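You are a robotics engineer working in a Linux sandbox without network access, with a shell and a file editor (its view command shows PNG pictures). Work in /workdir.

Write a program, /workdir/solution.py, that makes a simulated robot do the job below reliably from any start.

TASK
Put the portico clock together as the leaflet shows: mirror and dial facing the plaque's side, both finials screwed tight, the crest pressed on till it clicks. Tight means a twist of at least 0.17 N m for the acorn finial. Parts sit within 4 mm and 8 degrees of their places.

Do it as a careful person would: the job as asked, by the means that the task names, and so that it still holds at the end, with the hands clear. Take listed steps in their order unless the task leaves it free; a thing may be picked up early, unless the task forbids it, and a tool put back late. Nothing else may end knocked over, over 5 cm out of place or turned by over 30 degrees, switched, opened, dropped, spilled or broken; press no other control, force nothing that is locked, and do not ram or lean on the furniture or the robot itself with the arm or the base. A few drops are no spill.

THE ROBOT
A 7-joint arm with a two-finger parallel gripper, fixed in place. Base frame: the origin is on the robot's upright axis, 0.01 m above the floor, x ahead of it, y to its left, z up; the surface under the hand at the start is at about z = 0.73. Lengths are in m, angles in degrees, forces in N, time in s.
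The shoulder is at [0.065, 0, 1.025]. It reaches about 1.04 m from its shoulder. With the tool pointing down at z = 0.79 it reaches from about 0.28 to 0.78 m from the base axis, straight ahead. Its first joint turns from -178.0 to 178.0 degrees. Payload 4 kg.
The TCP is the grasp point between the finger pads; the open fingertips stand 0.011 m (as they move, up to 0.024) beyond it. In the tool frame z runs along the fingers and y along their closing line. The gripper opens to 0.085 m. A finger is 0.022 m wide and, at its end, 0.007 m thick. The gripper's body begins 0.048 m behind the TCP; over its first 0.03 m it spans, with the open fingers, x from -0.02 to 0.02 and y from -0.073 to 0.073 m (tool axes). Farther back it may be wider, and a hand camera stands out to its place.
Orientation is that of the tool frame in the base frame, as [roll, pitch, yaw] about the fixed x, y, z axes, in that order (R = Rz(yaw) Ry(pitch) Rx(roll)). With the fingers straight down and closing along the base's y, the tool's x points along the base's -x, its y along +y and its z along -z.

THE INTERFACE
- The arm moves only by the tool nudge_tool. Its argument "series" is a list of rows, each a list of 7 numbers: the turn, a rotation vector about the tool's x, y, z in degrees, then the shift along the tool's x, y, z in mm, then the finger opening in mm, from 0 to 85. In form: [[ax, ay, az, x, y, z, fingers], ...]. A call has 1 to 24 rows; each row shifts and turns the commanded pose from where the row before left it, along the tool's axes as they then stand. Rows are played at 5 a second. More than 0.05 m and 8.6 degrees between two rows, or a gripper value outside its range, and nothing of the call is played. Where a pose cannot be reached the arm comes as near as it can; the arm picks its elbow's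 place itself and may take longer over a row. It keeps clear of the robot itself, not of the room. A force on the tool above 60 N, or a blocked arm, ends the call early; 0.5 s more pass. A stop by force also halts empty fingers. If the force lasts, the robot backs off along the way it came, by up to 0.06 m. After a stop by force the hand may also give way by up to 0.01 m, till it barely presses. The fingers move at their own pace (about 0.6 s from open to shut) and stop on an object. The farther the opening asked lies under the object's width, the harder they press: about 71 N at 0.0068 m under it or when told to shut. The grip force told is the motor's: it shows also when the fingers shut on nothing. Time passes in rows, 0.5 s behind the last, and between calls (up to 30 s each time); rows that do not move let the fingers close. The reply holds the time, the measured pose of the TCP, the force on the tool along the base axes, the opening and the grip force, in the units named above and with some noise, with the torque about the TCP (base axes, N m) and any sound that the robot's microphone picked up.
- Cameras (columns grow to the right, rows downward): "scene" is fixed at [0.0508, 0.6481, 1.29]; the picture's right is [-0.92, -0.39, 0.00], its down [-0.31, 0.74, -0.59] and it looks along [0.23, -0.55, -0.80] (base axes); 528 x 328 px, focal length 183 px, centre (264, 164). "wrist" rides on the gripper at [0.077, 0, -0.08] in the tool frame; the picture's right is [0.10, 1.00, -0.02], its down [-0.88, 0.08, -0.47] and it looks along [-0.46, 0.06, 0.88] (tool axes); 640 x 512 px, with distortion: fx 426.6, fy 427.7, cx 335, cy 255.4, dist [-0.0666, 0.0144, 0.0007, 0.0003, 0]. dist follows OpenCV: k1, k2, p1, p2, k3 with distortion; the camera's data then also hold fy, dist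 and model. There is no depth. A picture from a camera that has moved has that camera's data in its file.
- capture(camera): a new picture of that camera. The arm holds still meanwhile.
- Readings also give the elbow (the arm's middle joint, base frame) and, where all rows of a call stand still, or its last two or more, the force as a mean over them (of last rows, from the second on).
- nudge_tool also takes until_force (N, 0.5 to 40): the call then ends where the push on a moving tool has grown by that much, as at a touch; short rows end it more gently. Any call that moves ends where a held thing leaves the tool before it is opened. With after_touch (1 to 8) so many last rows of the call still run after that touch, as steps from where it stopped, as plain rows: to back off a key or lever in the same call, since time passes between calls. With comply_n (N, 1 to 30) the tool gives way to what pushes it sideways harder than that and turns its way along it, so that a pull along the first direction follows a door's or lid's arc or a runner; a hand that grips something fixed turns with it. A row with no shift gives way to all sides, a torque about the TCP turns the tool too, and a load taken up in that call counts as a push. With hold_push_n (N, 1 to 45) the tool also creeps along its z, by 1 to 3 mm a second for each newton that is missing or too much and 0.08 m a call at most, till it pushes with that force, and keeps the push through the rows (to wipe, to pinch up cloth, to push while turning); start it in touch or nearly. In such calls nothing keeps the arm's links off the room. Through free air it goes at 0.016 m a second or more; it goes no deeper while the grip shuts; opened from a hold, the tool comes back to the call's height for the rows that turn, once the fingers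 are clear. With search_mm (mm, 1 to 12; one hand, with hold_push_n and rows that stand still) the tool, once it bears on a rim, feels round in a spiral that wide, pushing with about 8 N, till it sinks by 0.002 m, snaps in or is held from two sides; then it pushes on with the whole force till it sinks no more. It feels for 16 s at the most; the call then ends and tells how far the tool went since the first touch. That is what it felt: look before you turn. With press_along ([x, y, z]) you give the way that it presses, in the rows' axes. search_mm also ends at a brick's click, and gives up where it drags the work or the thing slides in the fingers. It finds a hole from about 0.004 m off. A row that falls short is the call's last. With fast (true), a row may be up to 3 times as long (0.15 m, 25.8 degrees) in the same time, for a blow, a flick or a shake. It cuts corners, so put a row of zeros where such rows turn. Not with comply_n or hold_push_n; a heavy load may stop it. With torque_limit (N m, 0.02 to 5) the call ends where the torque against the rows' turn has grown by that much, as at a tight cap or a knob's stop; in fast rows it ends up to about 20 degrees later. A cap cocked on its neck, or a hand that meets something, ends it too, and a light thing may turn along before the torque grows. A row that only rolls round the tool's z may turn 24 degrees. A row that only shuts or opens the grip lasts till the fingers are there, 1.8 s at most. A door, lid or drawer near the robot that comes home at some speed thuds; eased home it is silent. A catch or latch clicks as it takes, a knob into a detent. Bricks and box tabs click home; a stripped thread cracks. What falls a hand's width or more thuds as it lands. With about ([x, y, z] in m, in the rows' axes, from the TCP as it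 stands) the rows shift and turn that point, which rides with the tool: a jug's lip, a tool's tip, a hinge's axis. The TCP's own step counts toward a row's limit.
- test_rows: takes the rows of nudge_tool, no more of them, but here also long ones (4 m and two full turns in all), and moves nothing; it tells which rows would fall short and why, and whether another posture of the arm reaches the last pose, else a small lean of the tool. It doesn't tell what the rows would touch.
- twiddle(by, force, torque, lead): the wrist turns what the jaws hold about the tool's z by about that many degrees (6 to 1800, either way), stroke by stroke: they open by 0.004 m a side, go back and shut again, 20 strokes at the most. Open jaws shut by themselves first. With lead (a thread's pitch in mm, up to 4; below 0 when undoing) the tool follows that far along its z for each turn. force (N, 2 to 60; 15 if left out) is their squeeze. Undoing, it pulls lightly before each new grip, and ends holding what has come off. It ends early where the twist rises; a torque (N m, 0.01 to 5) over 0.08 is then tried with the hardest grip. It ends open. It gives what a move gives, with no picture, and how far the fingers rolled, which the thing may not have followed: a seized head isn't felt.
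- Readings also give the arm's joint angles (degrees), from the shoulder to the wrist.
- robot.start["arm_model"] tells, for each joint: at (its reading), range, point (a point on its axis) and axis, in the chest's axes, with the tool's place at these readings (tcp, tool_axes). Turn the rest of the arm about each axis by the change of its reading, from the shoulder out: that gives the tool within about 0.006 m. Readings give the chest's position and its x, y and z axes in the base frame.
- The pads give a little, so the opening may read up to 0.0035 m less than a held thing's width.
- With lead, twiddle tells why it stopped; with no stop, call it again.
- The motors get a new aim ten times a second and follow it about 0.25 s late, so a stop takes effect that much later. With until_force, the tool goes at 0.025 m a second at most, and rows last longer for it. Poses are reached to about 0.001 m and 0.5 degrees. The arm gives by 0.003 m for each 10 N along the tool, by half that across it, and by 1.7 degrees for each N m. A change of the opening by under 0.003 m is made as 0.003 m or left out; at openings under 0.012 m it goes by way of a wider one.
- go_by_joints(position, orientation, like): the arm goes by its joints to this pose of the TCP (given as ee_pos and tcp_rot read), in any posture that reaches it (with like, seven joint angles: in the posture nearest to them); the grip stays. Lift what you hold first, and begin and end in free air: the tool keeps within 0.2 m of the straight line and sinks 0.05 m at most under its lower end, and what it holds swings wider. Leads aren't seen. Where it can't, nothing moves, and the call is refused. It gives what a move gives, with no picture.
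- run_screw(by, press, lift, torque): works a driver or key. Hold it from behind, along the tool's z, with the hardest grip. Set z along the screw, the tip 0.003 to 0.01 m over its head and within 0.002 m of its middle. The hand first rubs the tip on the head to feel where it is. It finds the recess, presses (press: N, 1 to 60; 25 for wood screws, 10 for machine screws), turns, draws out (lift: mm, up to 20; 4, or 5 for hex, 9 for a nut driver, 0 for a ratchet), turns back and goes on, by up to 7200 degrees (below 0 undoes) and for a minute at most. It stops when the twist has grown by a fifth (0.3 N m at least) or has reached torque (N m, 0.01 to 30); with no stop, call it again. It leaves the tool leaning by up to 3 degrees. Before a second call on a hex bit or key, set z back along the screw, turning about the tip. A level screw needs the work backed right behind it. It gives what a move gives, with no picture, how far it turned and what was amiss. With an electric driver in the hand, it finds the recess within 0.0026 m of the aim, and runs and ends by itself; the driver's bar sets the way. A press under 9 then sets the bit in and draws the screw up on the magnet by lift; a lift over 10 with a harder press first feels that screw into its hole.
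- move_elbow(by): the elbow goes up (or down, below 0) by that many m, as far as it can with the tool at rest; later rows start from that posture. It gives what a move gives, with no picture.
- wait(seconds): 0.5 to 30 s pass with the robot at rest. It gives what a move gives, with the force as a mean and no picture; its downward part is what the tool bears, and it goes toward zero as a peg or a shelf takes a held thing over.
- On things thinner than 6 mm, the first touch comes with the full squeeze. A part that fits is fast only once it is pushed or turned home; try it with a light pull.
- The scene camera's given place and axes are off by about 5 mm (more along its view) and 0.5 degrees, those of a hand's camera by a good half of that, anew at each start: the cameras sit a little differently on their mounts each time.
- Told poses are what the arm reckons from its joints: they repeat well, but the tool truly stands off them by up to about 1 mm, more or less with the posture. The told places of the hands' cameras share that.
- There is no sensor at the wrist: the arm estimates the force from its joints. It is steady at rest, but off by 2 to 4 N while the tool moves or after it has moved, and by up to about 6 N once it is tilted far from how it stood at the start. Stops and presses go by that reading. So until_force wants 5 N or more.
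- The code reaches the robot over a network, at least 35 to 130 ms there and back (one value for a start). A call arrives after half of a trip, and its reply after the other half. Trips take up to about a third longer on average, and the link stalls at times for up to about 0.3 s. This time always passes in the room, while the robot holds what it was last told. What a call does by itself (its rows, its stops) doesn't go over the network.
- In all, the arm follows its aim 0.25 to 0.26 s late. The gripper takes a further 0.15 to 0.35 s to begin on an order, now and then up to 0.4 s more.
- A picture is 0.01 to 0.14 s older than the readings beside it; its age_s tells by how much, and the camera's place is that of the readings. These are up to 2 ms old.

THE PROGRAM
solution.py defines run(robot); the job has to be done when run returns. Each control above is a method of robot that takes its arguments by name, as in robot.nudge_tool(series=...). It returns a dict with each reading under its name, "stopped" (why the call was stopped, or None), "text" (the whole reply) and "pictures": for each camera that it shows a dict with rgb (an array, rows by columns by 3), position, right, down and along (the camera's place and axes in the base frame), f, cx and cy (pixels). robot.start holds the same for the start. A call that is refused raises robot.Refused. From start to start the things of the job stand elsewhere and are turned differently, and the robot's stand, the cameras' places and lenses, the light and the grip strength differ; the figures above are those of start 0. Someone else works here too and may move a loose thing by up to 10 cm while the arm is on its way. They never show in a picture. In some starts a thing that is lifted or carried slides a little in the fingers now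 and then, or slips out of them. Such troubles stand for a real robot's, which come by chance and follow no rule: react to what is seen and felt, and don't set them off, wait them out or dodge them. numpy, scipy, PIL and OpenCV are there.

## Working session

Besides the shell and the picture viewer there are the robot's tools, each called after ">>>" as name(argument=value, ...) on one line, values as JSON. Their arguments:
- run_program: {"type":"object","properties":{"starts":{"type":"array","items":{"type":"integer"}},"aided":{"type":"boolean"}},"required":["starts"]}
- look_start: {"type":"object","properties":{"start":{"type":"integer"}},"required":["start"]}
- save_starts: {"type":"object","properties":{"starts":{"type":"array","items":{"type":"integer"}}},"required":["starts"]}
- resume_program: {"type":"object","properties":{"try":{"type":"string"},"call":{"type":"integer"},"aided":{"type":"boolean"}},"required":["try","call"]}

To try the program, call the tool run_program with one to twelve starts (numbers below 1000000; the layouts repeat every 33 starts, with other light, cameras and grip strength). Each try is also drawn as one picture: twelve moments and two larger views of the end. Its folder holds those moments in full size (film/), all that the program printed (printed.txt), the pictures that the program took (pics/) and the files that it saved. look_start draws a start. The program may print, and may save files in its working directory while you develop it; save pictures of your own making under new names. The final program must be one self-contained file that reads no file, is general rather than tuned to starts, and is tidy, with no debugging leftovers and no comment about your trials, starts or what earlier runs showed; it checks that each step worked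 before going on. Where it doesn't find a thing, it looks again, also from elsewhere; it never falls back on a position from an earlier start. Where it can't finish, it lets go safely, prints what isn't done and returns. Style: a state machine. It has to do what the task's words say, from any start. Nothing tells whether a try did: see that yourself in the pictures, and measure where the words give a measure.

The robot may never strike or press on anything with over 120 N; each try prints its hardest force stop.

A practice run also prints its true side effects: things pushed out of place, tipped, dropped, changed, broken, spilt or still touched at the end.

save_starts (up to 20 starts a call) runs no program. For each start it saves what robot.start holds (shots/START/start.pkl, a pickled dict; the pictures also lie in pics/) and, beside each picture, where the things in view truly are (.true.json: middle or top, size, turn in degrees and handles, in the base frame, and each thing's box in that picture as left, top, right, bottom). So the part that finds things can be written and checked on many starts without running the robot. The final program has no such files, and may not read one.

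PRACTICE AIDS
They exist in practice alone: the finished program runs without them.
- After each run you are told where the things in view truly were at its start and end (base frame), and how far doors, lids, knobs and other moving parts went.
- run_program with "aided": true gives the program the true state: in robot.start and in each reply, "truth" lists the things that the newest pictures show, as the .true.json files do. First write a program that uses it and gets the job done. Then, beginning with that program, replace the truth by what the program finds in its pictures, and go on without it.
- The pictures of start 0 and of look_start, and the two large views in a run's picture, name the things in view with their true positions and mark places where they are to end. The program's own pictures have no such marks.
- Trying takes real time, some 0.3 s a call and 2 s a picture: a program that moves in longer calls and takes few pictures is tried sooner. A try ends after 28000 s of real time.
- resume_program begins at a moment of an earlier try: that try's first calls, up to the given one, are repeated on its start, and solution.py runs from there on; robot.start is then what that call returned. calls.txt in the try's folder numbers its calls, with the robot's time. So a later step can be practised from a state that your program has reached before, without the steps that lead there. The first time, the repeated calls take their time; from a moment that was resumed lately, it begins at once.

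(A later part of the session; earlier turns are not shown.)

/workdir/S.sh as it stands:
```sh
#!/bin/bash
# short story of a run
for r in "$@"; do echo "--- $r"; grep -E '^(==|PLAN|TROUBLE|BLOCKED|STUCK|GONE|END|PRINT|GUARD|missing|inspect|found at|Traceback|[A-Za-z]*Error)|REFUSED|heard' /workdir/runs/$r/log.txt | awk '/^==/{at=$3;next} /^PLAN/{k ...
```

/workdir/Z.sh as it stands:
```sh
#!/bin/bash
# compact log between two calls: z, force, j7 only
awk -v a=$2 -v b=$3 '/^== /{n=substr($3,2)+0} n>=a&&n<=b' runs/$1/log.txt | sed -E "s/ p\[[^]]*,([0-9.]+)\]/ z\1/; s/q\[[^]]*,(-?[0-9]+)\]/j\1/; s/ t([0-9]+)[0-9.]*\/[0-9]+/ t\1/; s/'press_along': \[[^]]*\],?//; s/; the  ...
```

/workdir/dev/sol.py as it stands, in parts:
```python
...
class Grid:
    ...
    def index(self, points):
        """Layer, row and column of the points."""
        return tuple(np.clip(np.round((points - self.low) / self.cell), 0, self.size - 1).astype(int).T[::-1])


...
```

>>> run_program(starts=[132,134,135,136,137,138,139,140,143], aided=true)

```text
start 132: the program ran to its end; ended at 1727 s after 682 calls; force stops 0; side effects: none; picture: runs/021_start132/film.png
truly, at the start (base frame, m): clock plinth middle [0.515, 0.468, 0.816], turned 76.0 degrees; round column base middle [0.641, 0.152, 0.739], turned -48.0 degrees; alabaster column middle [0.249, 0.506, 0.771], turned -134.0 degrees; square capital middle [0.182, 0.446, 0.739], turned -29.0 degrees; round column base middle [0.342, 0.433, 0.739], turned -30.0 degrees; alabaster column middle [0.418, 0.285, 0.771], turned 84.0 degrees; square capital middle [0.137, 0.561, 0.739], turned 41.0 degrees; clock bridge middle [0.269, 0.327, 0.756], turned -56.0 degrees; clock mirror middle [0.192, 0.602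, 0.802], turned 150.0 degrees; blue urn middle [0.36, 0.622, 0.76], turned 169.0 degrees; clock drum middle [0.719, 0.161, 0.785], turned 123.0 degrees; acorn finial middle [0.22, 0.726, 0.741], turned 98.0 degrees; acorn finial middle [0.567, 0.241, 0.741], turned -93.0 degrees; pine cone crest middle [0.403, 0.362, 0.741], turned 44.0 degrees; mirror holder middle [0.227, 0.596, 0.749], turned -31.0 degrees; bridge rest middle [0.291, 0.325, 0.738], turned -9.0 degrees
truly, at the end (base frame, m): clock plinth middle [0.493, 0.436, 0.816], turned 78.0 degrees; round column base middle [0.477, 0.359, 0.771], turned -35.0 degrees; alabaster column middle [0.51, 0.512, 0.821], turned -159.0 degrees; round column base middle [0.51, 0.512, 0.771], turned 107.0 degrees; alabaster column middle [0.476, 0.36, 0.821], turned -136.0 degrees; clock bridge middle [0.493, 0.436, 0.892], turned 77.0 degrees; clock mirror middle [0.472, 0.44, 0.819], turned 78.0 degrees; clock drum middle [0.493, 0.436, 0.947], turned 78.0 degrees; acorn finial middle [0.509, 0.512, 0.91], turned 12.0 degrees; acorn finial middle [0.476, 0.359, 0.91], turned 132.0 degrees; pine cone crest middle [0.493, 0.436, 1.013], turned 139.0 degrees; bridge rest middle [0.291, 0.325, 0.738], turned -9.0 degrees
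0 left

start 134: the program ran to its end; ended at 1560 s after 559 calls; force stops 0; side effects: none; picture: runs/021_start134/film.png
truly, at the start (base frame, m): clock plinth middle [0.628, 0.391, 0.823], turned -138.0 degrees; round column base middle [0.53, 0.708, 0.753], turned -88.0 degrees; alabaster column middle [0.278, 0.56, 0.783], turned -148.0 degrees; square capital middle [0.364, 0.553, 0.753], turned 113.0 degrees; round column base middle [0.803, 0.257, 0.753], turned -80.0 degrees; alabaster column middle [0.681, 0.011, 0.783], turned 124.0 degrees; square capital middle [0.608, 0.226, 0.753], turned -142.0 degrees; clock bridge middle [0.436, 0.332, 0.77], turned -60.0 degrees; clock mirror middle [0.399, 0.601, 0.811], turned 135.0 degrees; blue urn middle [0.322, 0.511, 0.772], turned 46.0 degrees; clock drum middle [0.559, 0.084, 0.796], turned -88.0 degrees; acorn finial middle [0.599, 0.51, 0.756], turned -105.0 degrees; pine cone crest middle [0.5, 0.161, 0.755], turned 162.0 degrees; bridge rest middle [0.415, 0.3, 0.752], turned -83.0 degrees; mirror holder middle [0.445, 0.583, 0.763], turned -52.0 degrees
truly, at the end (base frame, m): clock plinth middle [0.537, 0.331, 0.823], turned -137.0 degrees; round column base middle [0.485, 0.283, 0.783], turned 130.0 degrees; alabaster column middle [0.485, 0.282, 0.828], turned 166.0 degrees; round column base middle [0.589, 0.379, 0.783], turned -113.0 degrees; alabaster column middle [0.589, 0.379, 0.828], turned 147.0 degrees; clock bridge middle [0.537, 0.331, 0.893], turned 42.0 degrees; clock mirror middle [0.55, 0.317, 0.826], turned -138.0 degrees; blue urn middle [0.526, 0.343, 0.803], turned -53.0 degrees; clock drum middle [0.537, 0.331, 0.944], turned -138.0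 degrees; acorn finial middle [0.485, 0.283, 0.91], turned 107.0 degrees; acorn finial middle [0.589, 0.379, 0.91], turned 95.0 degrees; pine cone crest middle [0.537, 0.331, 1.004], turned 117.0 degrees; bridge rest middle [0.408, 0.297, 0.753], turned -87.0 degrees; mirror holder middle [0.445, 0.583, 0.763], turned -52.0 degrees
0 left

start 135: the program ran to its end; ended at 1477 s after 625 calls; force stops 0; side effects: none; picture: runs/021_start135/film.png
truly, at the start (base frame, m): clock plinth middle [0.397, 0.434, 0.824], turned 48.0 degrees; round column base middle [0.513, 0.184, 0.755], turned 180.0 degrees; alabaster column middle [-0.017, 0.559, 0.785], turned -92.0 degrees; square capital middle [0.408, 0.141, 0.755], turned 86.0 degrees; round column base middle [0.194, 0.466, 0.755], turned -132.0 degrees; alabaster column middle [0.331, 0.185, 0.785], turned -35.0 degrees; square capital middle [0.104, 0.502, 0.755], turned -94.0 degrees; clock bridge middle [0.189, 0.309, 0.774], turned 131.0 degrees; clock mirror middle [0.228, 0.644, 0.812], turned 146.0 degrees; blue urn middle [0.16, 0.731, 0.774], turned -164.0 degrees; clock drum middle [0.578, 0.048, 0.797], turned 174.0 degrees; acorn finial middle [0.069, 0.65, 0.758], turned -35.0 degrees; acorn finial middle [0.482, 0.252, 0.758], turned 70.0 degrees; pine cone crest middle [0.579, 0.287, 0.772], turned 36.0 degrees; bridge rest middle [0.212, 0.305, 0.754], turned -54.0 degrees; mirror holder middle [0.258, 0.623, 0.764], turned -34.0 degrees
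truly, at the end (base frame, m): clock plinth middle [0.397, 0.433, 0.824], turned 48.0 degrees; round column base middle [0.35, 0.38, 0.785], turned 164.0 degrees; round column base middle [0.444, 0.485, 0.785], turned 66.0 degrees; alabaster column middle [0.444, 0.485, 0.829], turned 141.0 degrees; clock bridge middle [0.397, 0.432, 0.893], turned 48.0 degrees; clock mirror middle [0.382, 0.445, 0.827], turned 48.0 degrees; clock drum middle [0.578, 0.048, 0.797], turned 174.0 degrees; acorn finial middle [0.35, 0.38, 0.909], turned -127.0 degrees; acorn finial middle [0.431, 0.547, 0.757], turned -77.0 degrees; pine cone crest middle [0.579, 0.287, 0.772], turned 36.0 degrees; leaflet middle [0.507, 0.665, 0.89], turned -43.0 degrees; mirror holder middle [0.258, 0.623, 0.764], turned -35.0 degrees; bridge rest middle [0.212, 0.304, 0.755], turned -54.0 degrees; movement holder middle [0.619, 0.302, 0.762], turned -18.0 degrees
3 left

start 136: the program ran to its end; ended at 1375 s after 477 calls; force stops 0; side effects: none; picture: runs/021_start136/film.png
truly, at the start (base frame, m): clock plinth middle [0.613, 0.271, 0.824], turned -59.0 degrees; round column base middle [0.355, 0.481, 0.745], turned 75.0 degrees; alabaster column middle [0.264, 0.58, 0.779], turned 73.0 degrees; square capital middle [0.573, -0.054, 0.745], turned 37.0 degrees; round column base middle [0.348, 0.403, 0.745], turned -159.0 degrees; alabaster column middle [0.762, 0.061, 0.779], turned -24.0 degrees; square capital middle [0.615, -0.136, 0.745], turned -178.0 degrees; clock bridge middle [0.434, 0.272, 0.759], turned 119.0 degrees; clock mirror middle [0.433, 0.529, 0.81], turned -43.0 degrees; blue urn middle [0.392, 0.45, 0.749], turned 156.0 degrees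; clock drum middle [0.716, -0.098, 0.809], turned -149.0 degrees; acorn finial middle [0.574, 0.503, 0.748], turned 166.0 degrees; acorn finial middle [0.344, 0.261, 0.748], turned 70.0 degrees; pine cone crest middle [0.633, -0.065, 0.748], turned 161.0 degrees; bridge rest middle [0.435, 0.175, 0.744], turned -62.0 degrees; movement holder middle [0.701, -0.011, 0.753], turned -60.0 degrees
truly, at the end (base frame, m): clock plinth middle [0.613, 0.271, 0.824], turned -59.0 degrees; round column base middle [0.654, 0.203, 0.779], turned 127.0 degrees; alabaster column middle [0.573, 0.338, 0.829], turned -9.0 degrees; round column base middle [0.573, 0.338, 0.779], turned -21.0 degrees; clock bridge middle [0.613, 0.269, 0.901], turned -59.0 degrees; blue urn middle [0.597, 0.261, 0.801], turned 22.0 degrees; clock drum middle [0.613, 0.27, 0.957], turned -59.0 degrees; acorn finial middle [0.654, 0.202, 0.919], turned 177.0 degrees; acorn finial middle [0.573, 0.339, 0.919], turned 165.0 degrees; pine cone crest middle [0.613, 0.27, 1.025], turned 121.0 degrees; bridge rest middle [0.435, 0.175, 0.744], turned -62.0 degrees; leaflet middle [0.802, 0.424, 0.874], turned -59.0 degrees
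0 left

start 137: the program ran to its end; ended at 1506 s after 583 calls; force stops 0; side effects: none; picture: runs/021_start137/film.png
truly, at the start (base frame, m): clock plinth middle [0.415, 0.511, 0.831], turned -131.0 degrees; round column base middle [0.269, 0.497, 0.757], turned 12.0 degrees; alabaster column middle [0.223, 0.538, 0.788], turned 49.0 degrees; square capital middle [0.147, 0.577, 0.757], turned 151.0 degrees; round column base middle [0.841, 0.381, 0.757], turned 160.0 degrees; alabaster column middle [0.596, 0.161, 0.788], turned -115.0 degrees; square capital middle [0.528, 0.323, 0.757], turned 110.0 degrees; clock bridge middle [0.377, 0.291, 0.776], turned 167.0 degrees; clock mirror middle [0.276, 0.705, 0.818], turned 93.0 degrees; clock drum middle [0.636, 0.073, 0.802], turned 67.0 degrees; acorn finial middle [0.564, 0.448, 0.759], turned 5.0 degrees; acorn finial middle [0.615, 0.481, 0.759], turned 171.0 degrees; pine cone crest middle [0.631, 0.175, 0.759], turned 19.0 degrees; bridge rest middle [0.394, 0.27, 0.756], turned -44.0 degrees
truly, at the end (base frame, m): clock plinth middle [0.392, 0.475, 0.831], turned -139.0 degrees; alabaster column middle [0.336, 0.425, 0.836], turned 42.0 degrees; round column base middle [0.336, 0.425, 0.788], turned 104.0 degrees; alabaster column middle [0.449, 0.524, 0.836], turned -80.0 degrees; clock bridge middle [0.391, 0.475, 0.904], turned 41.0 degrees; clock mirror middle [0.406, 0.459, 0.834], turned -139.0 degrees; clock drum middle [0.391, 0.474, 0.957], turned -139.0 degrees; acorn finial middle [0.448, 0.524, 0.921], turned 108.0 degrees; acorn finial middle [0.336, 0.425, 0.921], turned -55.0 degrees; pine cone crest middle [0.391, 0.474, 1.021], turned 146.0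 degrees; bridge rest middle [0.394, 0.27, 0.756], turned -44.0 degrees
0 left

start 138: the program ran to its end; ended at 770 s after 623 calls; force stops 0; side effects: none; picture: runs/021_start138/film.png
truly, at the start (base frame, m): clock plinth middle [0.608, 0.386, 0.824], turned 164.0 degrees; round column base middle [0.277, 0.408, 0.748], turned -78.0 degrees; alabaster column middle [0.281, 0.47, 0.781], turned 130.0 degrees; square capital middle [0.486, 0.102, 0.748], turned -145.0 degrees; round column base middle [0.377, 0.42, 0.748], turned 138.0 degrees; alabaster column middle [0.634, -0.091, 0.781], turned -132.0 degrees; square capital middle [0.664, -0.031, 0.748], turned -146.0 degrees; clock bridge middle [0.463, 0.273, 0.767], turned -19.0 degrees; clock mirror middle [0.433, 0.588, 0.811], turned 149.0 degrees; blue urn middle [0.231, 0.575, 0.769], turned 130.0 degrees; clock drum middle [0.542, 0.068, 0.794], turned 39.0 degrees; acorn finial middle [0.194, 0.613, 0.751], turned -180.0 degrees; acorn finial middle [0.619, 0.208, 0.751], turned -144.0 degrees; pine cone crest middle [0.692, 0.252, 0.751], turned 92.0 degrees; bridge rest middle [0.434, 0.294, 0.747], turned -43.0 degrees
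truly, at the end (base frame, m): 
6 left

start 139: the program ran to its end; ended at 1393 s after 483 calls; force stops 0; side effects: none; picture: runs/021_start139/film.png
truly, at the start (base frame, m): clock plinth middle [0.474, 0.42, 0.808], turned -35.0 degrees; round column base middle [0.814, 0.508, 0.738], turned -115.0 degrees; alabaster column middle [0.268, 0.479, 0.768], turned 144.0 degrees; square capital middle [0.033, 0.617, 0.738], turned 73.0 degrees; round column base middle [0.564, 0.249, 0.738], turned -153.0 degrees; alabaster column middle [0.703, 0.487, 0.768], turned -85.0 degrees; square capital middle [0.243, 0.411, 0.738], turned -6.0 degrees; clock bridge middle [0.378, 0.306, 0.753], turned 153.0 degrees; clock mirror middle [0.252, 0.648, 0.796], turned 172.0 degrees; blue urn middle [0.561, 0.53, 0.757], turned 148.0 degrees; clock drum middle [0.52, 0.231, 0.781], turned 140.0 degrees; acorn finial middle [0.132, 0.521, 0.74], turned -167.0 degrees; acorn finial middle [0.623, 0.42, 0.74], turned -114.0 degrees; pine cone crest middle [0.656, 0.034, 0.74], turned -74.0 degrees; bridge rest middle [0.379, 0.267, 0.737], turned -26.0 degrees; movement holder middle [0.691, 0.245, 0.744], turned -53.0 degrees
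truly, at the end (base frame, m): clock plinth middle [0.474, 0.419, 0.808], turned -36.0 degrees; alabaster column middle [0.416, 0.461, 0.813], turned 86.0 degrees; round column base middle [0.416, 0.461, 0.768], turned 49.0 degrees; clock bridge middle [0.474, 0.419, 0.879], turned -35.0 degrees; clock mirror middle [0.485, 0.436, 0.811], turned -35.0 degrees; clock drum middle [0.474, 0.419, 0.929], turned -36.0 degrees; acorn finial middle [0.416, 0.461, 0.895], turned 180.0 degrees; acorn finial middle [0.533, 0.378, 0.895], turned -20.0 degrees; pine cone crest middle [0.474, 0.419, 0.99], turned 145.0 degrees; bridge rest middle [0.379, 0.267, 0.737], turned -26.0 degrees
0 left

start 140: the program ran to its end; ended at 1390 s after 536 calls; force stops 0; side effects: none; picture: runs/021_start140/film.png
truly, at the start (base frame, m): clock plinth middle [0.45, 0.513, 0.81], turned -111.0 degrees; round column base middle [0.241, 0.648, 0.739], turned 62.0 degrees; alabaster column middle [0.044, 0.596, 0.769], turned -22.0 degrees; square capital middle [0.594, 0.46, 0.739], turned -112.0 degrees; round column base middle [0.507, 0.271, 0.739], turned -20.0 degrees; alabaster column middle [0.573, 0.383, 0.769], turned -6.0 degrees; square capital middle [0.352, 0.518, 0.739], turned 129.0 degrees; clock bridge middle [0.33, 0.371, 0.758], turned 145.0 degrees; clock mirror middle [0.343, 0.777, 0.798], turned 147.0 degrees; blue urn middle [0.204, 0.538, 0.758], turned 152.0 degrees; clock drum middle [0.652, 0.177, 0.782], turned 109.0 degrees; acorn finial middle [0.213, 0.455, 0.742], turned -129.0 degrees; acorn finial middle [0.718, 0.232, 0.741], turned 0.0 degrees; pine cone crest middle [0.611, 0.128, 0.741], turned 7.0 degrees; bridge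 rest middle [0.347, 0.387, 0.739], turned -45.0 degrees
truly, at the end (base frame, m): clock plinth middle [0.467, 0.44, 0.81], turned -91.0 degrees; round column base middle [0.469, 0.512, 0.769], turned 72.0 degrees; alabaster column middle [0.468, 0.512, 0.815], turned -36.0 degrees; round column base middle [0.465, 0.369, 0.769], turned -40.0 degrees; alabaster column middle [0.465, 0.369, 0.815], turned 6.0 degrees; clock bridge middle [0.466, 0.44, 0.88], turned 89.0 degrees; blue urn middle [0.45, 0.441, 0.79], turned 114.0 degrees; clock drum middle [0.466, 0.44, 0.931], turned -92.0 degrees; acorn finial middle [0.469, 0.512, 0.897], turned 75.0 degrees; acorn finial middle [0.465, 0.369, 0.897], turned 137.0 degrees; pine cone crest middle [0.466, 0.44, 0.992], turned 133.0 degrees; bridge rest middle [0.347, 0.387, 0.739], turned -45.0 degrees
0 left

start 143: the program ran to its end; ended at 1241 s after 463 calls; force stops 0; side effects: none; picture: runs/021_start143/film.png
truly, at the start (base frame, m): clock plinth middle [0.527, 0.258, 0.813], turned -129.0 degrees; round column base middle [0.35, 0.099, 0.743], turned 126.0 degrees; alabaster column middle [0.292, 0.327, 0.773], turned -134.0 degrees; square capital middle [0.275, 0.418, 0.743], turned 130.0 degrees; round column base middle [0.431, 0.324, 0.743], turned 77.0 degrees; alabaster column middle [0.598, 0.035, 0.773], turned -51.0 degrees; square capital middle [0.546, 0.137, 0.743], turned 144.0 degrees; clock bridge middle [0.372, 0.142, 0.757], turned 170.0 degrees; clock mirror middle [0.394, 0.519, 0.801], turned 137.0 degrees; blue urn middle [0.323, 0.471, 0.763], turned 63.0 degrees; clock drum middle [0.618, -0.116, 0.786], turned -85.0 degrees; acorn finial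 middle [0.242, 0.367, 0.746], turned 166.0 degrees; acorn finial middle [0.462, -0.002, 0.746], turned -108.0 degrees; pine cone crest middle [0.677, 0.186, 0.761], turned -87.0 degrees; mirror holder middle [0.423, 0.508, 0.753], turned -50.0 degrees; bridge rest middle [0.395, 0.159, 0.743], turned -59.0 degrees
truly, at the end (base frame, m): clock plinth middle [0.529, 0.257, 0.813], turned -129.0 degrees; alabaster column middle [0.484, 0.202, 0.818], turned -37.0 degrees; clock bridge middle [0.53, 0.257, 0.883], turned -129.0 degrees; clock mirror middle [0.542, 0.246, 0.816], turned -129.0 degrees; clock drum middle [0.53, 0.257, 0.933], turned -129.0 degrees; acorn finial middle [0.574, 0.312, 0.899], turned 7.0 degrees; acorn finial middle [0.484, 0.202, 0.899], turned -24.0 degrees; pine cone crest middle [0.53, 0.257, 0.994], turned 126.0 degrees; bridge rest middle [0.395, 0.159, 0.743], turned -59.0 degrees; movement holder middle [0.694, 0.181, 0.75], turned -19.0 degrees; leaflet middle [0.793, 0.43, 0.876], turned -47.0 degrees
0 left
```

```bash
cd /workdir && ./S.sh 021_start132 021_start134 021_start135 021_start136 021_start137 021_start138 021_start139 021_start140 021_start143 | cut -c1-260
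```

```text
--- 021_start132
  @0 missing [] holders 2
 urn<plinth,0,> urn mirror
  @111   REFUSED go_by_joints it found no way there; nothing moved
 mirror
  @132 inspect [-0.6,-0.2,1.2,-2.2,0.1,-0.1] 0.62
 base base<base,0,> base
  @186   REFUSED go_by_joints it found no way there; nothing moved
 base column
  @247 TROUBLE CARRY the clock isnt where it stood
 capital
  @302 BLOCKED at -5.8 aside 0.3
 bridge finial<finial,102,> finial
  @367 BLOCKED at -2.2 aside 0.5
  @389 inspect [-0.1,-1.1,1.0,-1.5,-0.5,12.7] 0.44
 finial<finial,102,>
  @415 TROUBLE CARRY the part slipped out of the fingers
  @417   REFUSED go_by_joints it found no way there; nothing moved
 finial<None>
  @432 missing [] holders 3
 finial<finial,102,> finial
  @493   REFUSED go_by_joints it found no way there; nothing moved
 finial
  @508 BLOCKED at -1.7 aside 0.7
  @530 inspect [0.2,-0.3,1.4,-0.4,1.6,1.6] 0.52
 drum
  @568 inspect [0.0,0.7,2.0,0.1,0.0,0.1] 0.49
 crest<None>
  @587 missing [] holders 3
 crest<None> crest<crest,91,> crest [#672 snap | stopped in row 7: the ]
  @676 PRINT The clock is put together.
  @676 END 0 left; calls 677 sim 1727.3 real 2877 cpu 260 rss 403
--- 021_start134
  @0 missing [] holders 2
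 urn<bridge,7,>
  @60 TROUBLE PICK the bridge isnt where it was seen
 urn<bridge,7,> urn<plinth,0,> urn mirror base
  @172 BLOCKED at 0.1 aside 0.3
  @172 found at [54.3,-0.4,59.3,-0.3,-0.1,-0.1]
  @180 inspect [0.5,-0.2,0.7,0.4,-0.2,2.4] 0.65
 base
  @207 BLOCKED at -1.4 aside 0.9
  @207 found at [52.5,-0.7,62.8,-0.3,0.2,0.1]
 column capital bridge finial<finial,102,> finial
  @388 BLOCKED at -0.6 aside 0.6
  @408 inspect [-0.4,-0.1,0.7,-0.2,0.9,-3.9] 0.62
 finial<finial,102,> finial
  @452 BLOCKED at -0.6 aside 0.3
  @471 inspect [-0.1,0.4,0.8,0.1,-0.2,-4.0] 0.67
 drum
  @494 STUCK at 6.7
  @494 STUCK at 6.6
  @503 inspect [0.2,0.4,1.3,0.1,-0.2,0.2] 0.57
 crest<crest,83,> crest [#553 snap]
  @557 PRINT The clock is put together.
  @557 END 0 left; calls 558 sim 1559.7 real 2748 cpu 155 rss 332
--- 021_start135
  @0 missing [] holders 2
 urn mirror base column
  @150   REFUSED go_by_joints it found no way there; nothing moved
 column capital bridge finial<finial,102,>
  @282   REFUSED go_by_joints it found no way there; nothing moved
  @282   REFUSED go_by_joints it found no way there; nothing moved
  @282   REFUSED go_by_joints it found no way there; nothing moved
  @282   REFUSED go_by_joints it found no way there; nothing moved
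  @282   REFUSED go_by_joints it found no way there; nothing moved
  @282   REFUSED go_by_joints it found no way there; nothing moved
  @282   REFUSED go_by_joints it found no way there; nothing moved
  @282   REFUSED go_by_joints it found no way there; nothing moved
  @282 TROUBLE CARRY go_by_joints was refused: it found no way there; nothing moved
  @287   REFUSED go_by_joints it found no way there; nothing moved
  @287   REFUSED go_by_joints it found no way there; nothing moved
  @287   REFUSED go_by_joints it found no way there; nothing moved
  @287   REFUSED go_by_joints it found no way there; nothing moved
  @287   REFUSED go_by_joints it found no way there; nothing moved
  @287   REFUSED go_by_joints it found no way there; nothing moved
  @287   REFUSED go_by_joints it found no way there; nothing moved
  @287   REFUSED go_by_joints it found no way there; nothing moved
  @287   REFUSED go_by_joints it found no way there; nothing moved
  @287 TROUBLE CARRY go_by_joints was refused: it found no way there; nothing moved
  @290   REFUSED go_by_joints it found no way there; nothing moved
  @290   REFUSED go_by_joints it found no way there; nothing moved
  @290   REFUSED go_by_joints it found no way there; nothing moved
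  @290   REFUSED go_by_joints it found no way there; nothing moved
  @290   REFUSED go_by_joints it found no way there; nothing moved
  @290   REFUSED go_by_joints it found no way there; nothing moved
  @290   REFUSED go_by_joints it found no way there; nothing moved
  @290   REFUSED go_by_joints it found no way there; nothing moved
  @290   REFUSED go_by_joints it found no way there; nothing moved
  @290 TROUBLE CARRY go_by_joints was refused: it found no way there; nothing moved
  @293   REFUSED go_by_joints it found no way there; nothing moved
  @293   REFUSED go_by_joints it found no way there; nothing moved
  @293   REFUSED go_by_joints it found no way there; nothing moved
  @293   REFUSED go_by_joints it found no way there; nothing moved
  @293   REFUSED go_by_joints it found no way there; nothing moved
  @293   REFUSED go_by_joints it found no way there; nothing moved
  @293   REFUSED go_by_joints it found no way there; nothing moved
  @293   REFUSED go_by_joints it found no way there; nothing moved
  @293   REFUSED go_by_joints it found no way there; nothing moved
  @293 TROUBLE CARRY go_by_joints was refused: it found no way there; nothing moved
  @296 TROUBLE CARRY no clear way leads there
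  @298 TROUBLE CARRY no clear way leads there
  @300 TROUBLE CARRY no clear way leads there
 [#305 thud] finial<finial,102,> finial
  @355 BLOCKED at -1.7 aside 0.2
 finial<None>
  @383 missing [] holders 3
 finial<None>
  @436 missing [] holders 3
 finial<None>
  @485 missing [] holders 3
 finial<None>
  @536 missing [] holders 3
 finial<None>
  @587 PRINT Not done: finial, drum, crest
  @587 END 3 left; calls 588 sim 1476.9 real 2331 cpu 327 rss 386
--- 021_start136
  @0 missing [mirror] holders 3
 urn mirror
  @104 inspect [-0.2,0.1,1.5,2.4,0.1,0.0] 0.89
 base
  @118 TROUBLE PICK the base isnt where it was seen
 base column capital bridge finial<finial,102,> finial
  @339 BLOCKED at -1.4 aside 0.5
  @355 inspect [-0.1,-0.3,1.7,-1.2,-0.2,-4.2] 0.49
 finial<finial,102,> finial
  @398 BLOCKED at -1.7 aside 0.4
 drum
  @437 BLOCKED at -2.4 aside 1.2
  @437 found at [-0.5,-0.3,13.2,0.6,-0.1,-0.1]
 crest [#471 snap]
  @475 PRINT The clock is put together.
  @475 END 0 left; calls 476 sim 1375.2 real 2462 cpu 178 rss 327
--- 021_start137
  @0 missing [] holders 2
 urn<plinth,0,> urn mirror
  @118 inspect [-0.1,-0.9,2.3,1.1,-0.2,-0.2] 0.57
 base
  @168   REFUSED go_by_joints it found no way there; nothing moved
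  @168   REFUSED go_by_joints it found no way there; nothing moved
  @168   REFUSED go_by_joints it found no way there; nothing moved
  @168   REFUSED go_by_joints it found no way there; nothing moved
  @168   REFUSED go_by_joints it found no way there; nothing moved
  @168   REFUSED go_by_joints it found no way there; nothing moved
  @168   REFUSED go_by_joints it found no way there; nothing moved
  @168   REFUSED go_by_joints it found no way there; nothing moved
  @168   REFUSED go_by_joints it found no way there; nothing moved
  @168   REFUSED go_by_joints it found no way there; nothing moved
  @168   REFUSED go_by_joints it found no way there; nothing moved
  @168   REFUSED go_by_joints it found no way there; nothing moved
  @168   REFUSED go_by_joints it found no way there; nothing moved
  @168   REFUSED go_by_joints it found no way there; nothing moved
  @168   REFUSED go_by_joints it found no way there; nothing moved
  @168   REFUSED go_by_joints it found no way there; nothing moved
  @168   REFUSED go_by_joints it found no way there; nothing moved
  @168   REFUSED go_by_joints it found no way there; nothing moved
  @168   REFUSED go_by_joints it found no way there; nothing moved
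  @168   REFUSED go_by_joints it found no way there; nothing moved
  @168   REFUSED go_by_joints it found no way there; nothing moved
  @168   REFUSED go_by_joints it found no way there; nothing moved
  @168   REFUSED go_by_joints it found no way there; nothing moved
  @168   REFUSED go_by_joints it found no way there; nothing moved
  @168 TROUBLE CARRY go_by_joints was refused: it found no way there; nothing moved
  @171   REFUSED go_by_joints it found no way there; nothing moved
  @171   REFUSED go_by_joints it found no way there; nothing moved
  @171   REFUSED go_by_joints it found no way there; nothing moved
  @171   REFUSED go_by_joints it found no way there; nothing moved
  @171   REFUSED go_by_joints it found no way there; nothing moved
  @171   REFUSED go_by_joints it found no way there; nothing moved
  @171   REFUSED go_by_joints it found no way there; nothing moved
  @171   REFUSED go_by_joints it found no way there; nothing moved
  @171   REFUSED go_by_joints it found no way there; nothing moved
  @171   REFUSED go_by_joints it found no way there; nothing moved
  @171   REFUSED go_by_joints it found no way there; nothing moved
  @171   REFUSED go_by_joints it found no way there; nothing moved
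  @171   REFUSED go_by_joints it found no way there; nothing moved
  @171   REFUSED go_by_joints it found no way there; nothing moved
  @171   REFUSED go_by_joints it found no way there; nothing moved
  @171   REFUSED go_by_joints it found no way there; nothing moved
  @171   REFUSED go_by_joints it found no way there; nothing moved
  @171   REFUSED go_by_joints it found no way there; nothing moved
  @171   REFUSED go_by_joints it found no way there; nothing moved
  @171   REFUSED go_by_joints it found no way there; nothing moved
  @171   REFUSED go_by_joints it found no way there; nothing moved
  @171   REFUSED go_by_joints it found no way there; nothing moved
  @171   REFUSED go_by_joints it found no way there; nothing moved
  @171   REFUSED go_by_joints it found no way there; nothing moved
  @171 TROUBLE CARRY go_by_joints was refused: it found no way there; nothing moved
 column capital bridge
  @304 STUCK at 12.4
  @304 STUCK at 10.5
 finial<finial,102,> finial
  @370 BLOCKED at -0.1 aside 0.8
  @390 inspect [0.6,0.4,0.7,-0.5,-0.9,9.5] 0.67
 finial<finial,102,> finial
  @458 BLOCKED at 0.0 aside 0.2
  @476 inspect [0.5,-0.7,0.8,-0.6,0.1,-13.1] 0.62
 drum crest [#529 snap]
  @533 PRINT The clock is put together.
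  @533 END 0 left; calls 534 sim 1506.0 real 2817 cpu 198 rss 333
--- 021_start138
  @0 missing [] holders 2
 urn<plinth,0,> urn mirror base column capital [#251 thud | stopped in row 6: the ]
  @250 TROUBLE CARRY the part slipped out of the fingers
 capital<capital,180,>
  @274   REFUSED go_by_joints it found no way there; nothing moved
  @274   REFUSED go_by_joints it found no way there; nothing moved
  @274   REFUSED go_by_joints it found no way there; nothing moved
  @274   REFUSED go_by_joints it found no way there; nothing moved
  @274   REFUSED go_by_joints it found no way there; nothing moved
  @274   REFUSED go_by_joints it found no way there; nothing moved
  @274   REFUSED go_by_joints it found no way there; nothing moved
  @274   REFUSED go_by_joints it found no way there; nothing moved
  @274   REFUSED go_by_joints it found no way there; nothing moved
  @274   REFUSED go_by_joints it found no way there; nothing moved
  @274   REFUSED go_by_joints it found no way there; nothing moved
  @274   REFUSED go_by_joints it found no way there; nothing moved
  @274   REFUSED go_by_joints it found no way there; nothing moved
  @274   REFUSED go_by_joints it found no way there; nothing moved
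  @274   REFUSED go_by_joints it found no way there; nothing moved
  @274   REFUSED go_by_joints it found no way there; nothing moved
  @274   REFUSED go_by_joints it found no way there; nothing moved
  @274   REFUSED go_by_joints it found no way there; nothing moved
  @274   REFUSED go_by_joints it found no way there; nothing moved
  @274   REFUSED go_by_joints it found no way there; nothing moved
  @274   REFUSED go_by_joints it found no way there; nothing moved
  @274   REFUSED go_by_joints it found no way there; nothing moved
  @274   REFUSED go_by_joints it found no way there; nothing moved
  @274 TROUBLE CARRY go_by_joints was refused: it found no way there; nothing moved
  @277   REFUSED go_by_joints it found no way there; nothing moved
  @277   REFUSED go_by_joints it found no way there; nothing moved
  @277   REFUSED go_by_joints it found no way there; nothing moved
  @277   REFUSED go_by_joints it found no way there; nothing moved
  @277   REFUSED go_by_joints it found no way there; nothing moved
  @277   REFUSED go_by_joints it found no way there; nothing moved
  @277   REFUSED go_by_joints it found no way there; nothing moved
  @277   REFUSED go_by_joints it found no way there; nothing moved
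  @277   REFUSED go_by_joints it found no way there; nothing moved
  @277   REFUSED go_by_joints it found no way there; nothing moved
  @277   REFUSED go_by_joints it found no way there; nothing moved
  @277   REFUSED go_by_joints it found no way there; nothing moved
  @277   REFUSED go_by_joints it found no way there; nothing moved
  @277   REFUSED go_by_joints it found no way there; nothing moved
  @277   REFUSED go_by_joints it found no way there; nothing moved
  @277   REFUSED go_by_joints it found no way there; nothing moved
  @277   REFUSED go_by_joints it found no way there; nothing moved
  @277   REFUSED go_by_joints it found no way there; nothing moved
  @277   REFUSED go_by_joints it found no way there; nothing moved
  @277   REFUSED go_by_joints it found no way there; nothing moved
  @277   REFUSED go_by_joints it found no way there; nothing moved
  @277   REFUSED go_by_joints it found no way there; nothing moved
  @277   REFUSED go_by_joints it found no way there; nothing moved
  @277 TROUBLE CARRY go_by_joints was refused: it found no way there; nothing moved
  @280   REFUSED go_by_joints it found no way there; nothing moved
  @280   REFUSED go_by_joints it found no way there; nothing moved
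  @280   REFUSED go_by_joints it found no way there; nothing moved
  @280   REFUSED go_by_joints it found no way there; nothing moved
  @280   REFUSED go_by_joints it found no way there; nothing moved
  @280   REFUSED go_by_joints it found no way there; nothing moved
  @280   REFUSED go_by_joints it found no way there; nothing moved
  @280   REFUSED go_by_joints it found no way there; nothing moved
  @280   REFUSED go_by_joints it found no way there; nothing moved
  @280   REFUSED go_by_joints it found no way there; nothing moved
  @280   REFUSED go_by_joints it found no way there; nothing moved
  @280   REFUSED go_by_joints it found no way there; nothing moved
  @280   REFUSED go_by_joints it found no way there; nothing moved
  @280   REFUSED go_by_joints it found no way there; nothing moved
  @280   REFUSED go_by_joints it found no way there; nothing moved
  @280   REFUSED go_by_joints it found no way there; nothing moved
  @280   REFUSED go_by_joints it found no way there; nothing moved
  @280   REFUSED go_by_joints it found no way there; nothing moved
  @280   REFUSED go_by_joints it found no way there; nothing moved
  @280   REFUSED go_by_joints it found no way there; nothing moved
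  @280   REFUSED go_by_joints it found no way there; nothing moved
  @280   REFUSED go_by_joints it found no way there; nothing moved
  @280   REFUSED go_by_joints it found no way there; nothing moved
  @280 TROUBLE CARRY go_by_joints was refused: it found no way there; nothing moved
  @283   REFUSED go_by_joints it found no way there; nothing moved
  @283   REFUSED go_by_joints it found no way there; nothing moved
  @283   REFUSED go_by_joints it found no way there; nothing moved
  @283   REFUSED go_by_joints it found no way there; nothing moved
  @283   REFUSED go_by_joints it found no way there; nothing moved
  @283   REFUSED go_by_joints it found no way there; nothing moved
  @283   REFUSED go_by_joints it found no way there; nothing moved
  @283   REFUSED go_by_joints it found no way there; nothing moved
  @283   REFUSED go_by_joints it found no way there; nothing moved
  @283   REFUSED go_by_joints it found no way there; nothing moved
  @283   REFUSED go_by_joints it found no way there; nothing moved
  @283   REFUSED go_by_joints it found no way there; nothing moved
  @283   REFUSED go_by_joints it found no way there; nothing moved
  @283   REFUSED go_by_joints it found no way there; nothing moved
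  @283   REFUSED go_by_joints it found no way there; nothing moved
  @283   REFUSED go_by_joints it found no way there; nothing moved
  @283   REFUSED go_by_joints it found no way there; nothing moved
  @283   REFUSED go_by_joints it found no way there; nothing moved
  @283   REFUSED go_by_joints it found no way there; nothing moved
  @283   REFUSED go_by_joints it found no way there; nothing moved
  @283   REFUSED go_by_joints it found no way there; nothing moved
  @283   REFUSED go_by_joints it found no way there; nothing moved
  @283   REFUSED go_by_joints it found no way there; nothing moved
  @283 TROUBLE CARRY go_by_joints was refused: it found no way there; nothing moved
 capital<capital,180,>
  @307   REFUSED go_by_joints it found no way there; nothing moved
  @307   REFUSED go_by_joints it found no way there; nothing moved
  @307   REFUSED go_by_joints it found no way there; nothing moved
  @307   REFUSED go_by_joints it found no way there; nothing moved
  @307   REFUSED go_by_joints it found no way there; nothing moved
  @307   REFUSED go_by_joints it found no way there; nothing moved
  @307   REFUSED go_by_joints it found no way there; nothing moved
  @307   REFUSED go_by_joints it found no way there; nothing moved
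  @307   REFUSED go_by_joints it found no way there; nothing moved
  @307   REFUSED go_by_joints it found no way there; nothing moved
  @307   REFUSED go_by_joints it found no way there; nothing moved
  @307   REFUSED go_by_joints it found no way there; nothing moved
  @307   REFUSED go_by_joints it found no way there; nothing moved
  @307   REFUSED go_by_joints it found no way there; nothing moved
  @307   REFUSED go_by_joints it found no way there; nothing moved
  @307   REFUSED go_by_joints it found no way there; nothing moved
  @307   REFUSED go_by_joints it found no way there; nothing moved
  @307   REFUSED go_by_joints it found no way there; nothing moved
  @307   REFUSED go_by_joints it found no way there; nothing moved
  @307   REFUSED go_by_joints it found no way there; nothing moved
  @307   REFUSED go_by_joints it found no way there; nothing moved
  @307   REFUSED go_by_joints it found no way there; nothing moved
  @307   REFUSED go_by_joints it found no way there; nothing moved
  @307 TROUBLE CARRY go_by_joints was refused: it found no way there; nothing moved
  @310   REFUSED go_by_joints it found no way there; nothing moved
  @310   REFUSED go_by_joints it found no way there; nothing moved
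  @310   REFUSED go_by_joints it found no way there; nothing moved
  @310   REFUSED go_by_joints it found no way there; nothing moved
  @310   REFUSED go_by_joints it found no way there; nothing moved
  @310   REFUSED go_by_joints it found no way there; nothing moved
  @310   REFUSED go_by_joints it found no way there; nothing moved
  @310   REFUSED go_by_joints it found no way there; nothing moved
  @310   REFUSED go_by_joints it found no way there; nothing moved
  @310   REFUSED go_by_joints it found no way there; nothing moved
  @310   REFUSED go_by_joints it found no way there; nothing moved
  @310   REFUSED go_by_joints it found no way there; nothing moved
  @310   REFUSED go_by_joints it found no way there; nothing moved
  @310   REFUSED go_by_joints it found no way there; nothing moved
  @310   REFUSED go_by_joints it found no way there; nothing moved
  @310   REFUSED go_by_joints it found no way there; nothing moved
  @310   REFUSED go_by_joints it found no way there; nothing moved
  @310   REFUSED go_by_joints it found no way there; nothing moved
  @310   REFUSED go_by_joints it found no way there; nothing moved
  @310   REFUSED go_by_joints it found no way there; nothing moved
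  @310   REFUSED go_by_joints it found no way there; nothing moved
  @310   REFUSED go_by_joints it found no way there; nothing moved
  @310   REFUSED go_by_joints it found no way there; nothing moved
  @310 TROUBLE CARRY go_by_joints was refused: it found no way there; nothing moved
  @313   REFUSED go_by_joints it found no way there; nothing moved
  @313   REFUSED go_by_joints it found no way there; nothing moved
  @313   REFUSED go_by_joints it found no way there; nothing moved
  @313   REFUSED go_by_joints it found no way there; nothing moved
  @313   REFUSED go_by_joints it found no way there; nothing moved
  @313   REFUSED go_by_joints it found no way there; nothing moved
  @313   REFUSED go_by_joints it found no way there; nothing moved
  @313   REFUSED go_by_joints it found no way there; nothing moved
  @313   REFUSED go_by_joints it found no way there; nothing moved
  @313   REFUSED go_by_joints it found no way there; nothing moved
  @313   REFUSED go_by_joints it found no way there; nothing moved
  @313   REFUSED go_by_joints it found no way there; nothing moved
  @313   REFUSED go_by_joints it found no way there; nothing moved
  @313   REFUSED go_by_joints it found no way there; nothing moved
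  @313   REFUSED go_by_joints it found no way there; nothing moved
  @313   REFUSED go_by_joints it found no way there; nothing moved
  @313   REFUSED go_by_joints it found no way there; nothing moved
  @313   REFUSED go_by_joints it found no way there; nothing moved
  @313   REFUSED go_by_joints it found no way there; nothing moved
  @313   REFUSED go_by_joints it found no way there; nothing moved
  @313   REFUSED go_by_joints it found no way there; nothing moved
  @313   REFUSED go_by_joints it found no way there; nothing moved
  @313   REFUSED go_by_joints it found no way there; nothing moved
  @313 TROUBLE CARRY go_by_joints was refused: it found no way there; nothing moved
  @316   REFUSED go_by_joints it found no way there; nothing moved
  @316   REFUSED go_by_joints it found no way there; nothing moved
  @316   REFUSED go_by_joints it found no way there; nothing moved
  @316   REFUSED go_by_joints it found no way there; nothing moved
  @316   REFUSED go_by_joints it found no way there; nothing moved
  @316   REFUSED go_by_joints it found no way there; nothing moved
  @316   REFUSED go_by_joints it found no way there; nothing moved
  @316   REFUSED go_by_joints it found no way there; nothing moved
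  @316   REFUSED go_by_joints it found no way there; nothing moved
  @316   REFUSED go_by_joints it found no way there; nothing moved
  @316   REFUSED go_by_joints it found no way there; nothing moved
  @316   REFUSED go_by_joints it found no way there; nothing moved
  @316   REFUSED go_by_joints it found no way there; nothing moved
  @316   REFUSED go_by_joints it found no way there; nothing moved
  @316   REFUSED go_by_joints it found no way there; nothing moved
  @316   REFUSED go_by_joints it found no way there; nothing moved
  @316   REFUSED go_by_joints it found no way there; nothing moved
  @316   REFUSED go_by_joints it found no way there; nothing moved
  @316   REFUSED go_by_joints it found no way there; nothing moved
  @316   REFUSED go_by_joints it found no way there; nothing moved
  @316   REFUSED go_by_joints it found no way there; nothing moved
  @316   REFUSED go_by_joints it found no way there; nothing moved
  @316   REFUSED go_by_joints it found no way there; nothing moved
  @316 TROUBLE CARRY go_by_joints was refused: it found no way there; nothing moved
 capital<capital,180,>
  @341 TROUBLE LIFT the part slipped out of the fingers
 capital<capital,180,>
  @365   REFUSED go_by_joints it found no way there; nothing moved
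  @365   REFUSED go_by_joints it found no way there; nothing moved
  @365   REFUSED go_by_joints it found no way there; nothing moved
  @365   REFUSED go_by_joints it found no way there; nothing moved
  @365   REFUSED go_by_joints it found no way there; nothing moved
  @365   REFUSED go_by_joints it found no way there; nothing moved
  @365   REFUSED go_by_joints it found no way there; nothing moved
  @365   REFUSED go_by_joints it found no way there; nothing moved
  @365   REFUSED go_by_joints it found no way there; nothing moved
  @365   REFUSED go_by_joints it found no way there; nothing moved
  @365   REFUSED go_by_joints it found no way there; nothing moved
  @365   REFUSED go_by_joints it found no way there; nothing moved
  @365   REFUSED go_by_joints it found no way there; nothing moved
  @365   REFUSED go_by_joints it found no way there; nothing moved
  @365   REFUSED go_by_joints it found no way there; nothing moved
  @365   REFUSED go_by_joints it found no way there; nothing moved
  @365   REFUSED go_by_joints it found no way there; nothing moved
  @365   REFUSED go_by_joints it found no way there; nothing moved
  @365   REFUSED go_by_joints it found no way there; nothing moved
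  @365   REFUSED go_by_joints it found no way there; nothing moved
  @365   REFUSED go_by_joints it found no way there; nothing moved
  @365 TROUBLE CARRY go_by_joints was refused: it found no way there; nothing moved
  @368   REFUSED go_by_joints it found no way there; nothing moved
  @368   REFUSED go_by_joints it found no way there; nothing moved
  @368   REFUSED go_by_joints it found no way there; nothing moved
  @368   REFUSED go_by_joints it found no way there; nothing moved
  @368   REFUSED go_by_joints it found no way there; nothing moved
  @368   REFUSED go_by_joints it found no way there; nothing moved
  @368   REFUSED go_by_joints it found no way there; nothing moved
  @368   REFUSED go_by_joints it found no way there; nothing moved
  @368   REFUSED go_by_joints it found no way there; nothing moved
  @368   REFUSED go_by_joints it found no way there; nothing moved
  @368   REFUSED go_by_joints it found no way there; nothing moved
  @368   REFUSED go_by_joints it found no way there; nothing moved
  @368   REFUSED go_by_joints it found no way there; nothing moved
  @368   REFUSED go_by_joints it found no way there; nothing moved
  @368   REFUSED go_by_joints it found no way there; nothing moved
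  @368   REFUSED go_by_joints it found no way there; nothing moved
  @368   REFUSED go_by_joints it found no way there; nothing moved
  @368   REFUSED go_by_joints it found no way there; nothing moved
  @368   REFUSED go_by_joints it found no way there; nothing moved
  @368   REFUSED go_by_joints it found no way there; nothing moved
  @368   REFUSED go_by_joints it found no way there; nothing moved
  @368 TROUBLE CARRY go_by_joints was refused: it found no way there; nothing moved
  @371   REFUSED go_by_joints it found no way there; nothing moved
  @371   REFUSED go_by_joints it found no way there; nothing moved
  @371   REFUSED go_by_joints it found no way there; nothing moved
  @371   REFUSED go_by_joints it found no way there; nothing moved
  @371   REFUSED go_by_joints it found no way there; nothing moved
  @371   REFUSED go_by_joints it found no way there; nothing moved
  @371   REFUSED go_by_joints it found no way there; nothing moved
  @371   REFUSED go_by_joints it found no way there; nothing moved
  @371   REFUSED go_by_joints it found no way there; nothing moved
  @371   REFUSED go_by_joints it found no way there; nothing moved
  @371   REFUSED go_by_joints it found no way there; nothing moved
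  @371   REFUSED go_by_joints it found no way there; nothing moved
  @371   REFUSED go_by_joints it found no way there; nothing moved
  @371   REFUSED go_by_joints it found no way there; nothing moved
  @371   REFUSED go_by_joints it found no way there; nothing moved
  @371   REFUSED go_by_joints it found no way there; nothing moved
  @371   REFUSED go_by_joints it found no way there; nothing moved
  @371   REFUSED go_by_joints it found no way there; nothing moved
  @371   REFUSED go_by_joints it found no way there; nothing moved
  @371   REFUSED go_by_joints it found no way there; nothing moved
  @371   REFUSED go_by_joints it found no way there; nothing moved
  @371 TROUBLE CARRY go_by_joints was refused: it found no way there; nothing moved
  @372 PRINT Not done: capital, bridge, finial, finial, drum, crest
  @372 END 6 left; calls 376 sim 770.5 real 1114 cpu 127 rss 335
--- 021_start139
  @0 missing [] holders 2
 urn mirror base base<base,0,> base column capital bridge
  @279 STUCK at 10.2
 finial<finial,102,> finial
  @323 BLOCKED at -0.2 aside 0.3
 finial<finial,102,>
  @380   REFUSED go_by_joints it found no way there; nothing moved
  @380   REFUSED go_by_joints it found no way there; nothing moved
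  @380 TROUBLE CARRY go_by_joints was refused: it found no way there; nothing moved
 finial
  @407 BLOCKED at 0.0 aside 0.4
 drum
  @443 BLOCKED at -1.7 aside 0.4
  @443 found at [-0.1,-0.0,11.2,0.4,0.2,-0.3]
 crest [#475 snap]
  @479 PRINT The clock is put together.
  @479 END 0 left; calls 480 sim 1392.5 real 2890 cpu 162 rss 336
--- 021_start140
  @0 missing [] holders 2
 urn<plinth,0,> urn mirror<mirror,0,> mirror<None>
  @100 missing [] holders 2
 mirror<None> mirror<mirror,0,> mirror base column capital bridge
  @344 STUCK at 13.8
 finial<finial,102,> finial
  @389 BLOCKED at -2.4 aside 0.1
 finial<finial,102,> finial
  @468 BLOCKED at -1.8 aside 2.2
 drum crest [#530 snap]
  @534 PRINT The clock is put together.
  @534 END 0 left; calls 535 sim 1389.7 real 2427 cpu 209 rss 339
--- 021_start143
  @0 missing [] holders 2
 urn mirror
  @96 inspect [0.1,-0.7,0.6,-3.0,0.1,0.0] 0.84
 base
  @133 TROUBLE PICK no clear way leads there
 base<base,0,> base column capital bridge
  @267 STUCK at 7.6
 finial<finial,102,> finial
  @311 BLOCKED at -1.7 aside 0.9
 finial<finial,102,> finial
  @368 BLOCKED at -1.9 aside 1.0
 drum
  @410 inspect [-0.5,0.1,1.5,0.1,0.1,0.6] 0.66
 crest<crest,81,> crest [#457 snap | stopped in row 9: the ]
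  @461 PRINT The clock is put together.
  @461 END 0 left; calls 462 sim 1241.0 real 2304 cpu 167 rss 320
```

```bash
cd /workdir && cat > S.sh <<'E'
#!/bin/bash
# short story of a run
for r in "$@"; do echo "--- $r"; grep -E '^(==|PLAN|TROUBLE|BLOCKED|STUCK|GONE|END|PRINT|GUARD|missing|inspect|found at|Traceback|[A-Za-z]*Error)|REFUSED|heard' /workdir/runs/$r/log.txt | awk '/^==/{at=$3;next} /REFUSED/{if(at!=ra)printf " R%s",at; ra=at; next} /^PLAN/{k=$2 $3 $4; if(k!=last){printf "%s", " " $2 ((index($3,$2)&&$4=="True,")?"":"<" $3 $5 ">")}; last=k; next} /heard/{printf " [%s%s]", $1, substr($0,index($0,"heard")+6,6);next} /^BLOCKED/{printf " B";next} /^STUCK/{printf " S%s",$3;next} /^found at/{printf " F";next} /^inspect/{printf " I%s",$3;next} {last="";print "\n  " at, substr($0,1,110)}' | tr -d "'(" | grep -v '^$' | head -40; done
E
./Z.sh 021_start135 270 290 230 | uniq -c | head -50; grep -n "#28[0-9] " runs/021_start135/log.txt | grep -o 'q\[.*' | cut -c1-100
```

```text
      1 == CHOOSE @274
      1 PLAN finial ('finial', False, 102, 22, [4.4, 32.0, 58.0, 0.1, 1.6])
      1 == PICK @274
      1   #275 nudge22  t605 z0.8695 F[0.4,0.9,-1.6] M-0.01 w37.1/0 j33 
      1   #276 nudge2  t606 z0.8186 F[-0.1,2.1,-1.6] M0.09 w37.1/0 j32 
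      1 standoff [ 0.1  0.2 -0.4] 0.64
      1   #278 nudge9 {uf: 10} t609 z0.7833 F[-0.8,1.0,-1.4] M0.14 w37.1/0 j32 
      1   #279 nudge5 {uf: 8} t610 z0.7762 F[-0.3,0.7,-1.6] M0.12 w37.1/0 j32 
      1   #280 nudge2  t612 z0.7761 F[-0.41,0.78,-1.61] M0.12 w22.0/52 j32 
      1 load planar [ 0.1 -0.1  0. ] 0.63
      1 grip 21.8 22.0 51.9 [0.2,-0.4,0.5,-0.4,0.3,-0.1] 0.64
      1    truth finial [-1.1, -1.9, 0.1] tilt 101.9 102 yaw 160.4 68.0 
      1 == LIFT @281
      1   #282 nudge7 {uf: 20} t614 z0.806 F[0.0,1.8,-2.3] M-0.2 w22.0/52 j32 
      1 == CARRY @282
      1   #283 nudge14  t618 z1.1144 F[1.3,2.2,-1.7] M0.03 w22.0/51 j35 
      1   #284 go_by  t622 z1.0681 F[-1.3,0.2,-1.0] M-0.08 w22.0/52 j43 
      1   #285 go_by  t625 z1.1764 F[-3.6,0.6,-1.9] M-0.57 w22.0/52 j50 
      8   REFUSED go_by_joints it found no way there; nothing moved
      1 TROUBLE CARRY go_by_joints was refused: it found no way there; nothing moved
      1 == RECOVER @285
      1   #286 nudge2  t627 z1.1765 F[-3.36,0.05,-2.31] M-0.46 w22.0/52 j50 
      1 == LIFT @286
      1   #287 nudge1 {uf: 20} t628 z1.1765 F[-3.37,0.06,-2.27] M-0.48 w22.0/52 j50 
      1 == CARRY @287
      1   #288 nudge1  t629 z1.1765 F[-3.33,0.08,-2.25] M-0.49 w22.0/52 j50 
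      9   REFUSED go_by_joints it found no way there; nothing moved
      1 TROUBLE CARRY go_by_joints was refused: it found no way there; nothing moved
      1 == RECOVER @288
      1   #289 nudge2  t631 z1.1765 F[-3.37,0.1,-2.27] M-0.48 w22.0/52 j50 
      1 == LIFT @289
      1   #290 nudge1 {uf: 20} t632 z1.1765 F[-3.34,0.1,-2.26] M-0.47 w22.0/52 j50 
      1 == CARRY @290
      1   #291 nudge1  t633 z1.1765 F[-3.34,0.09,-2.28] M-0.49 w22.0/52 j50 
      9   REFUSED go_by_joints it found no way there; nothing moved
      1 TROUBLE CARRY go_by_joints was refused: it found no way there; nothing moved
q[47,62,15,64,4,82,32] 
q[47,60,15,63,4,84,32] 
q[53,14,17,87,14,106,35] 
q[54,12,12,94,-21,59,43] 
q[55,11,6,100,-52,13,50] 
q[55,11,6,100,-52,13,50] 
q[55,11,6,100,-52,13,50] 
q[55,11,6,100,-52,13,50] 
q[55,11,6,100,-52,13,50] 
```

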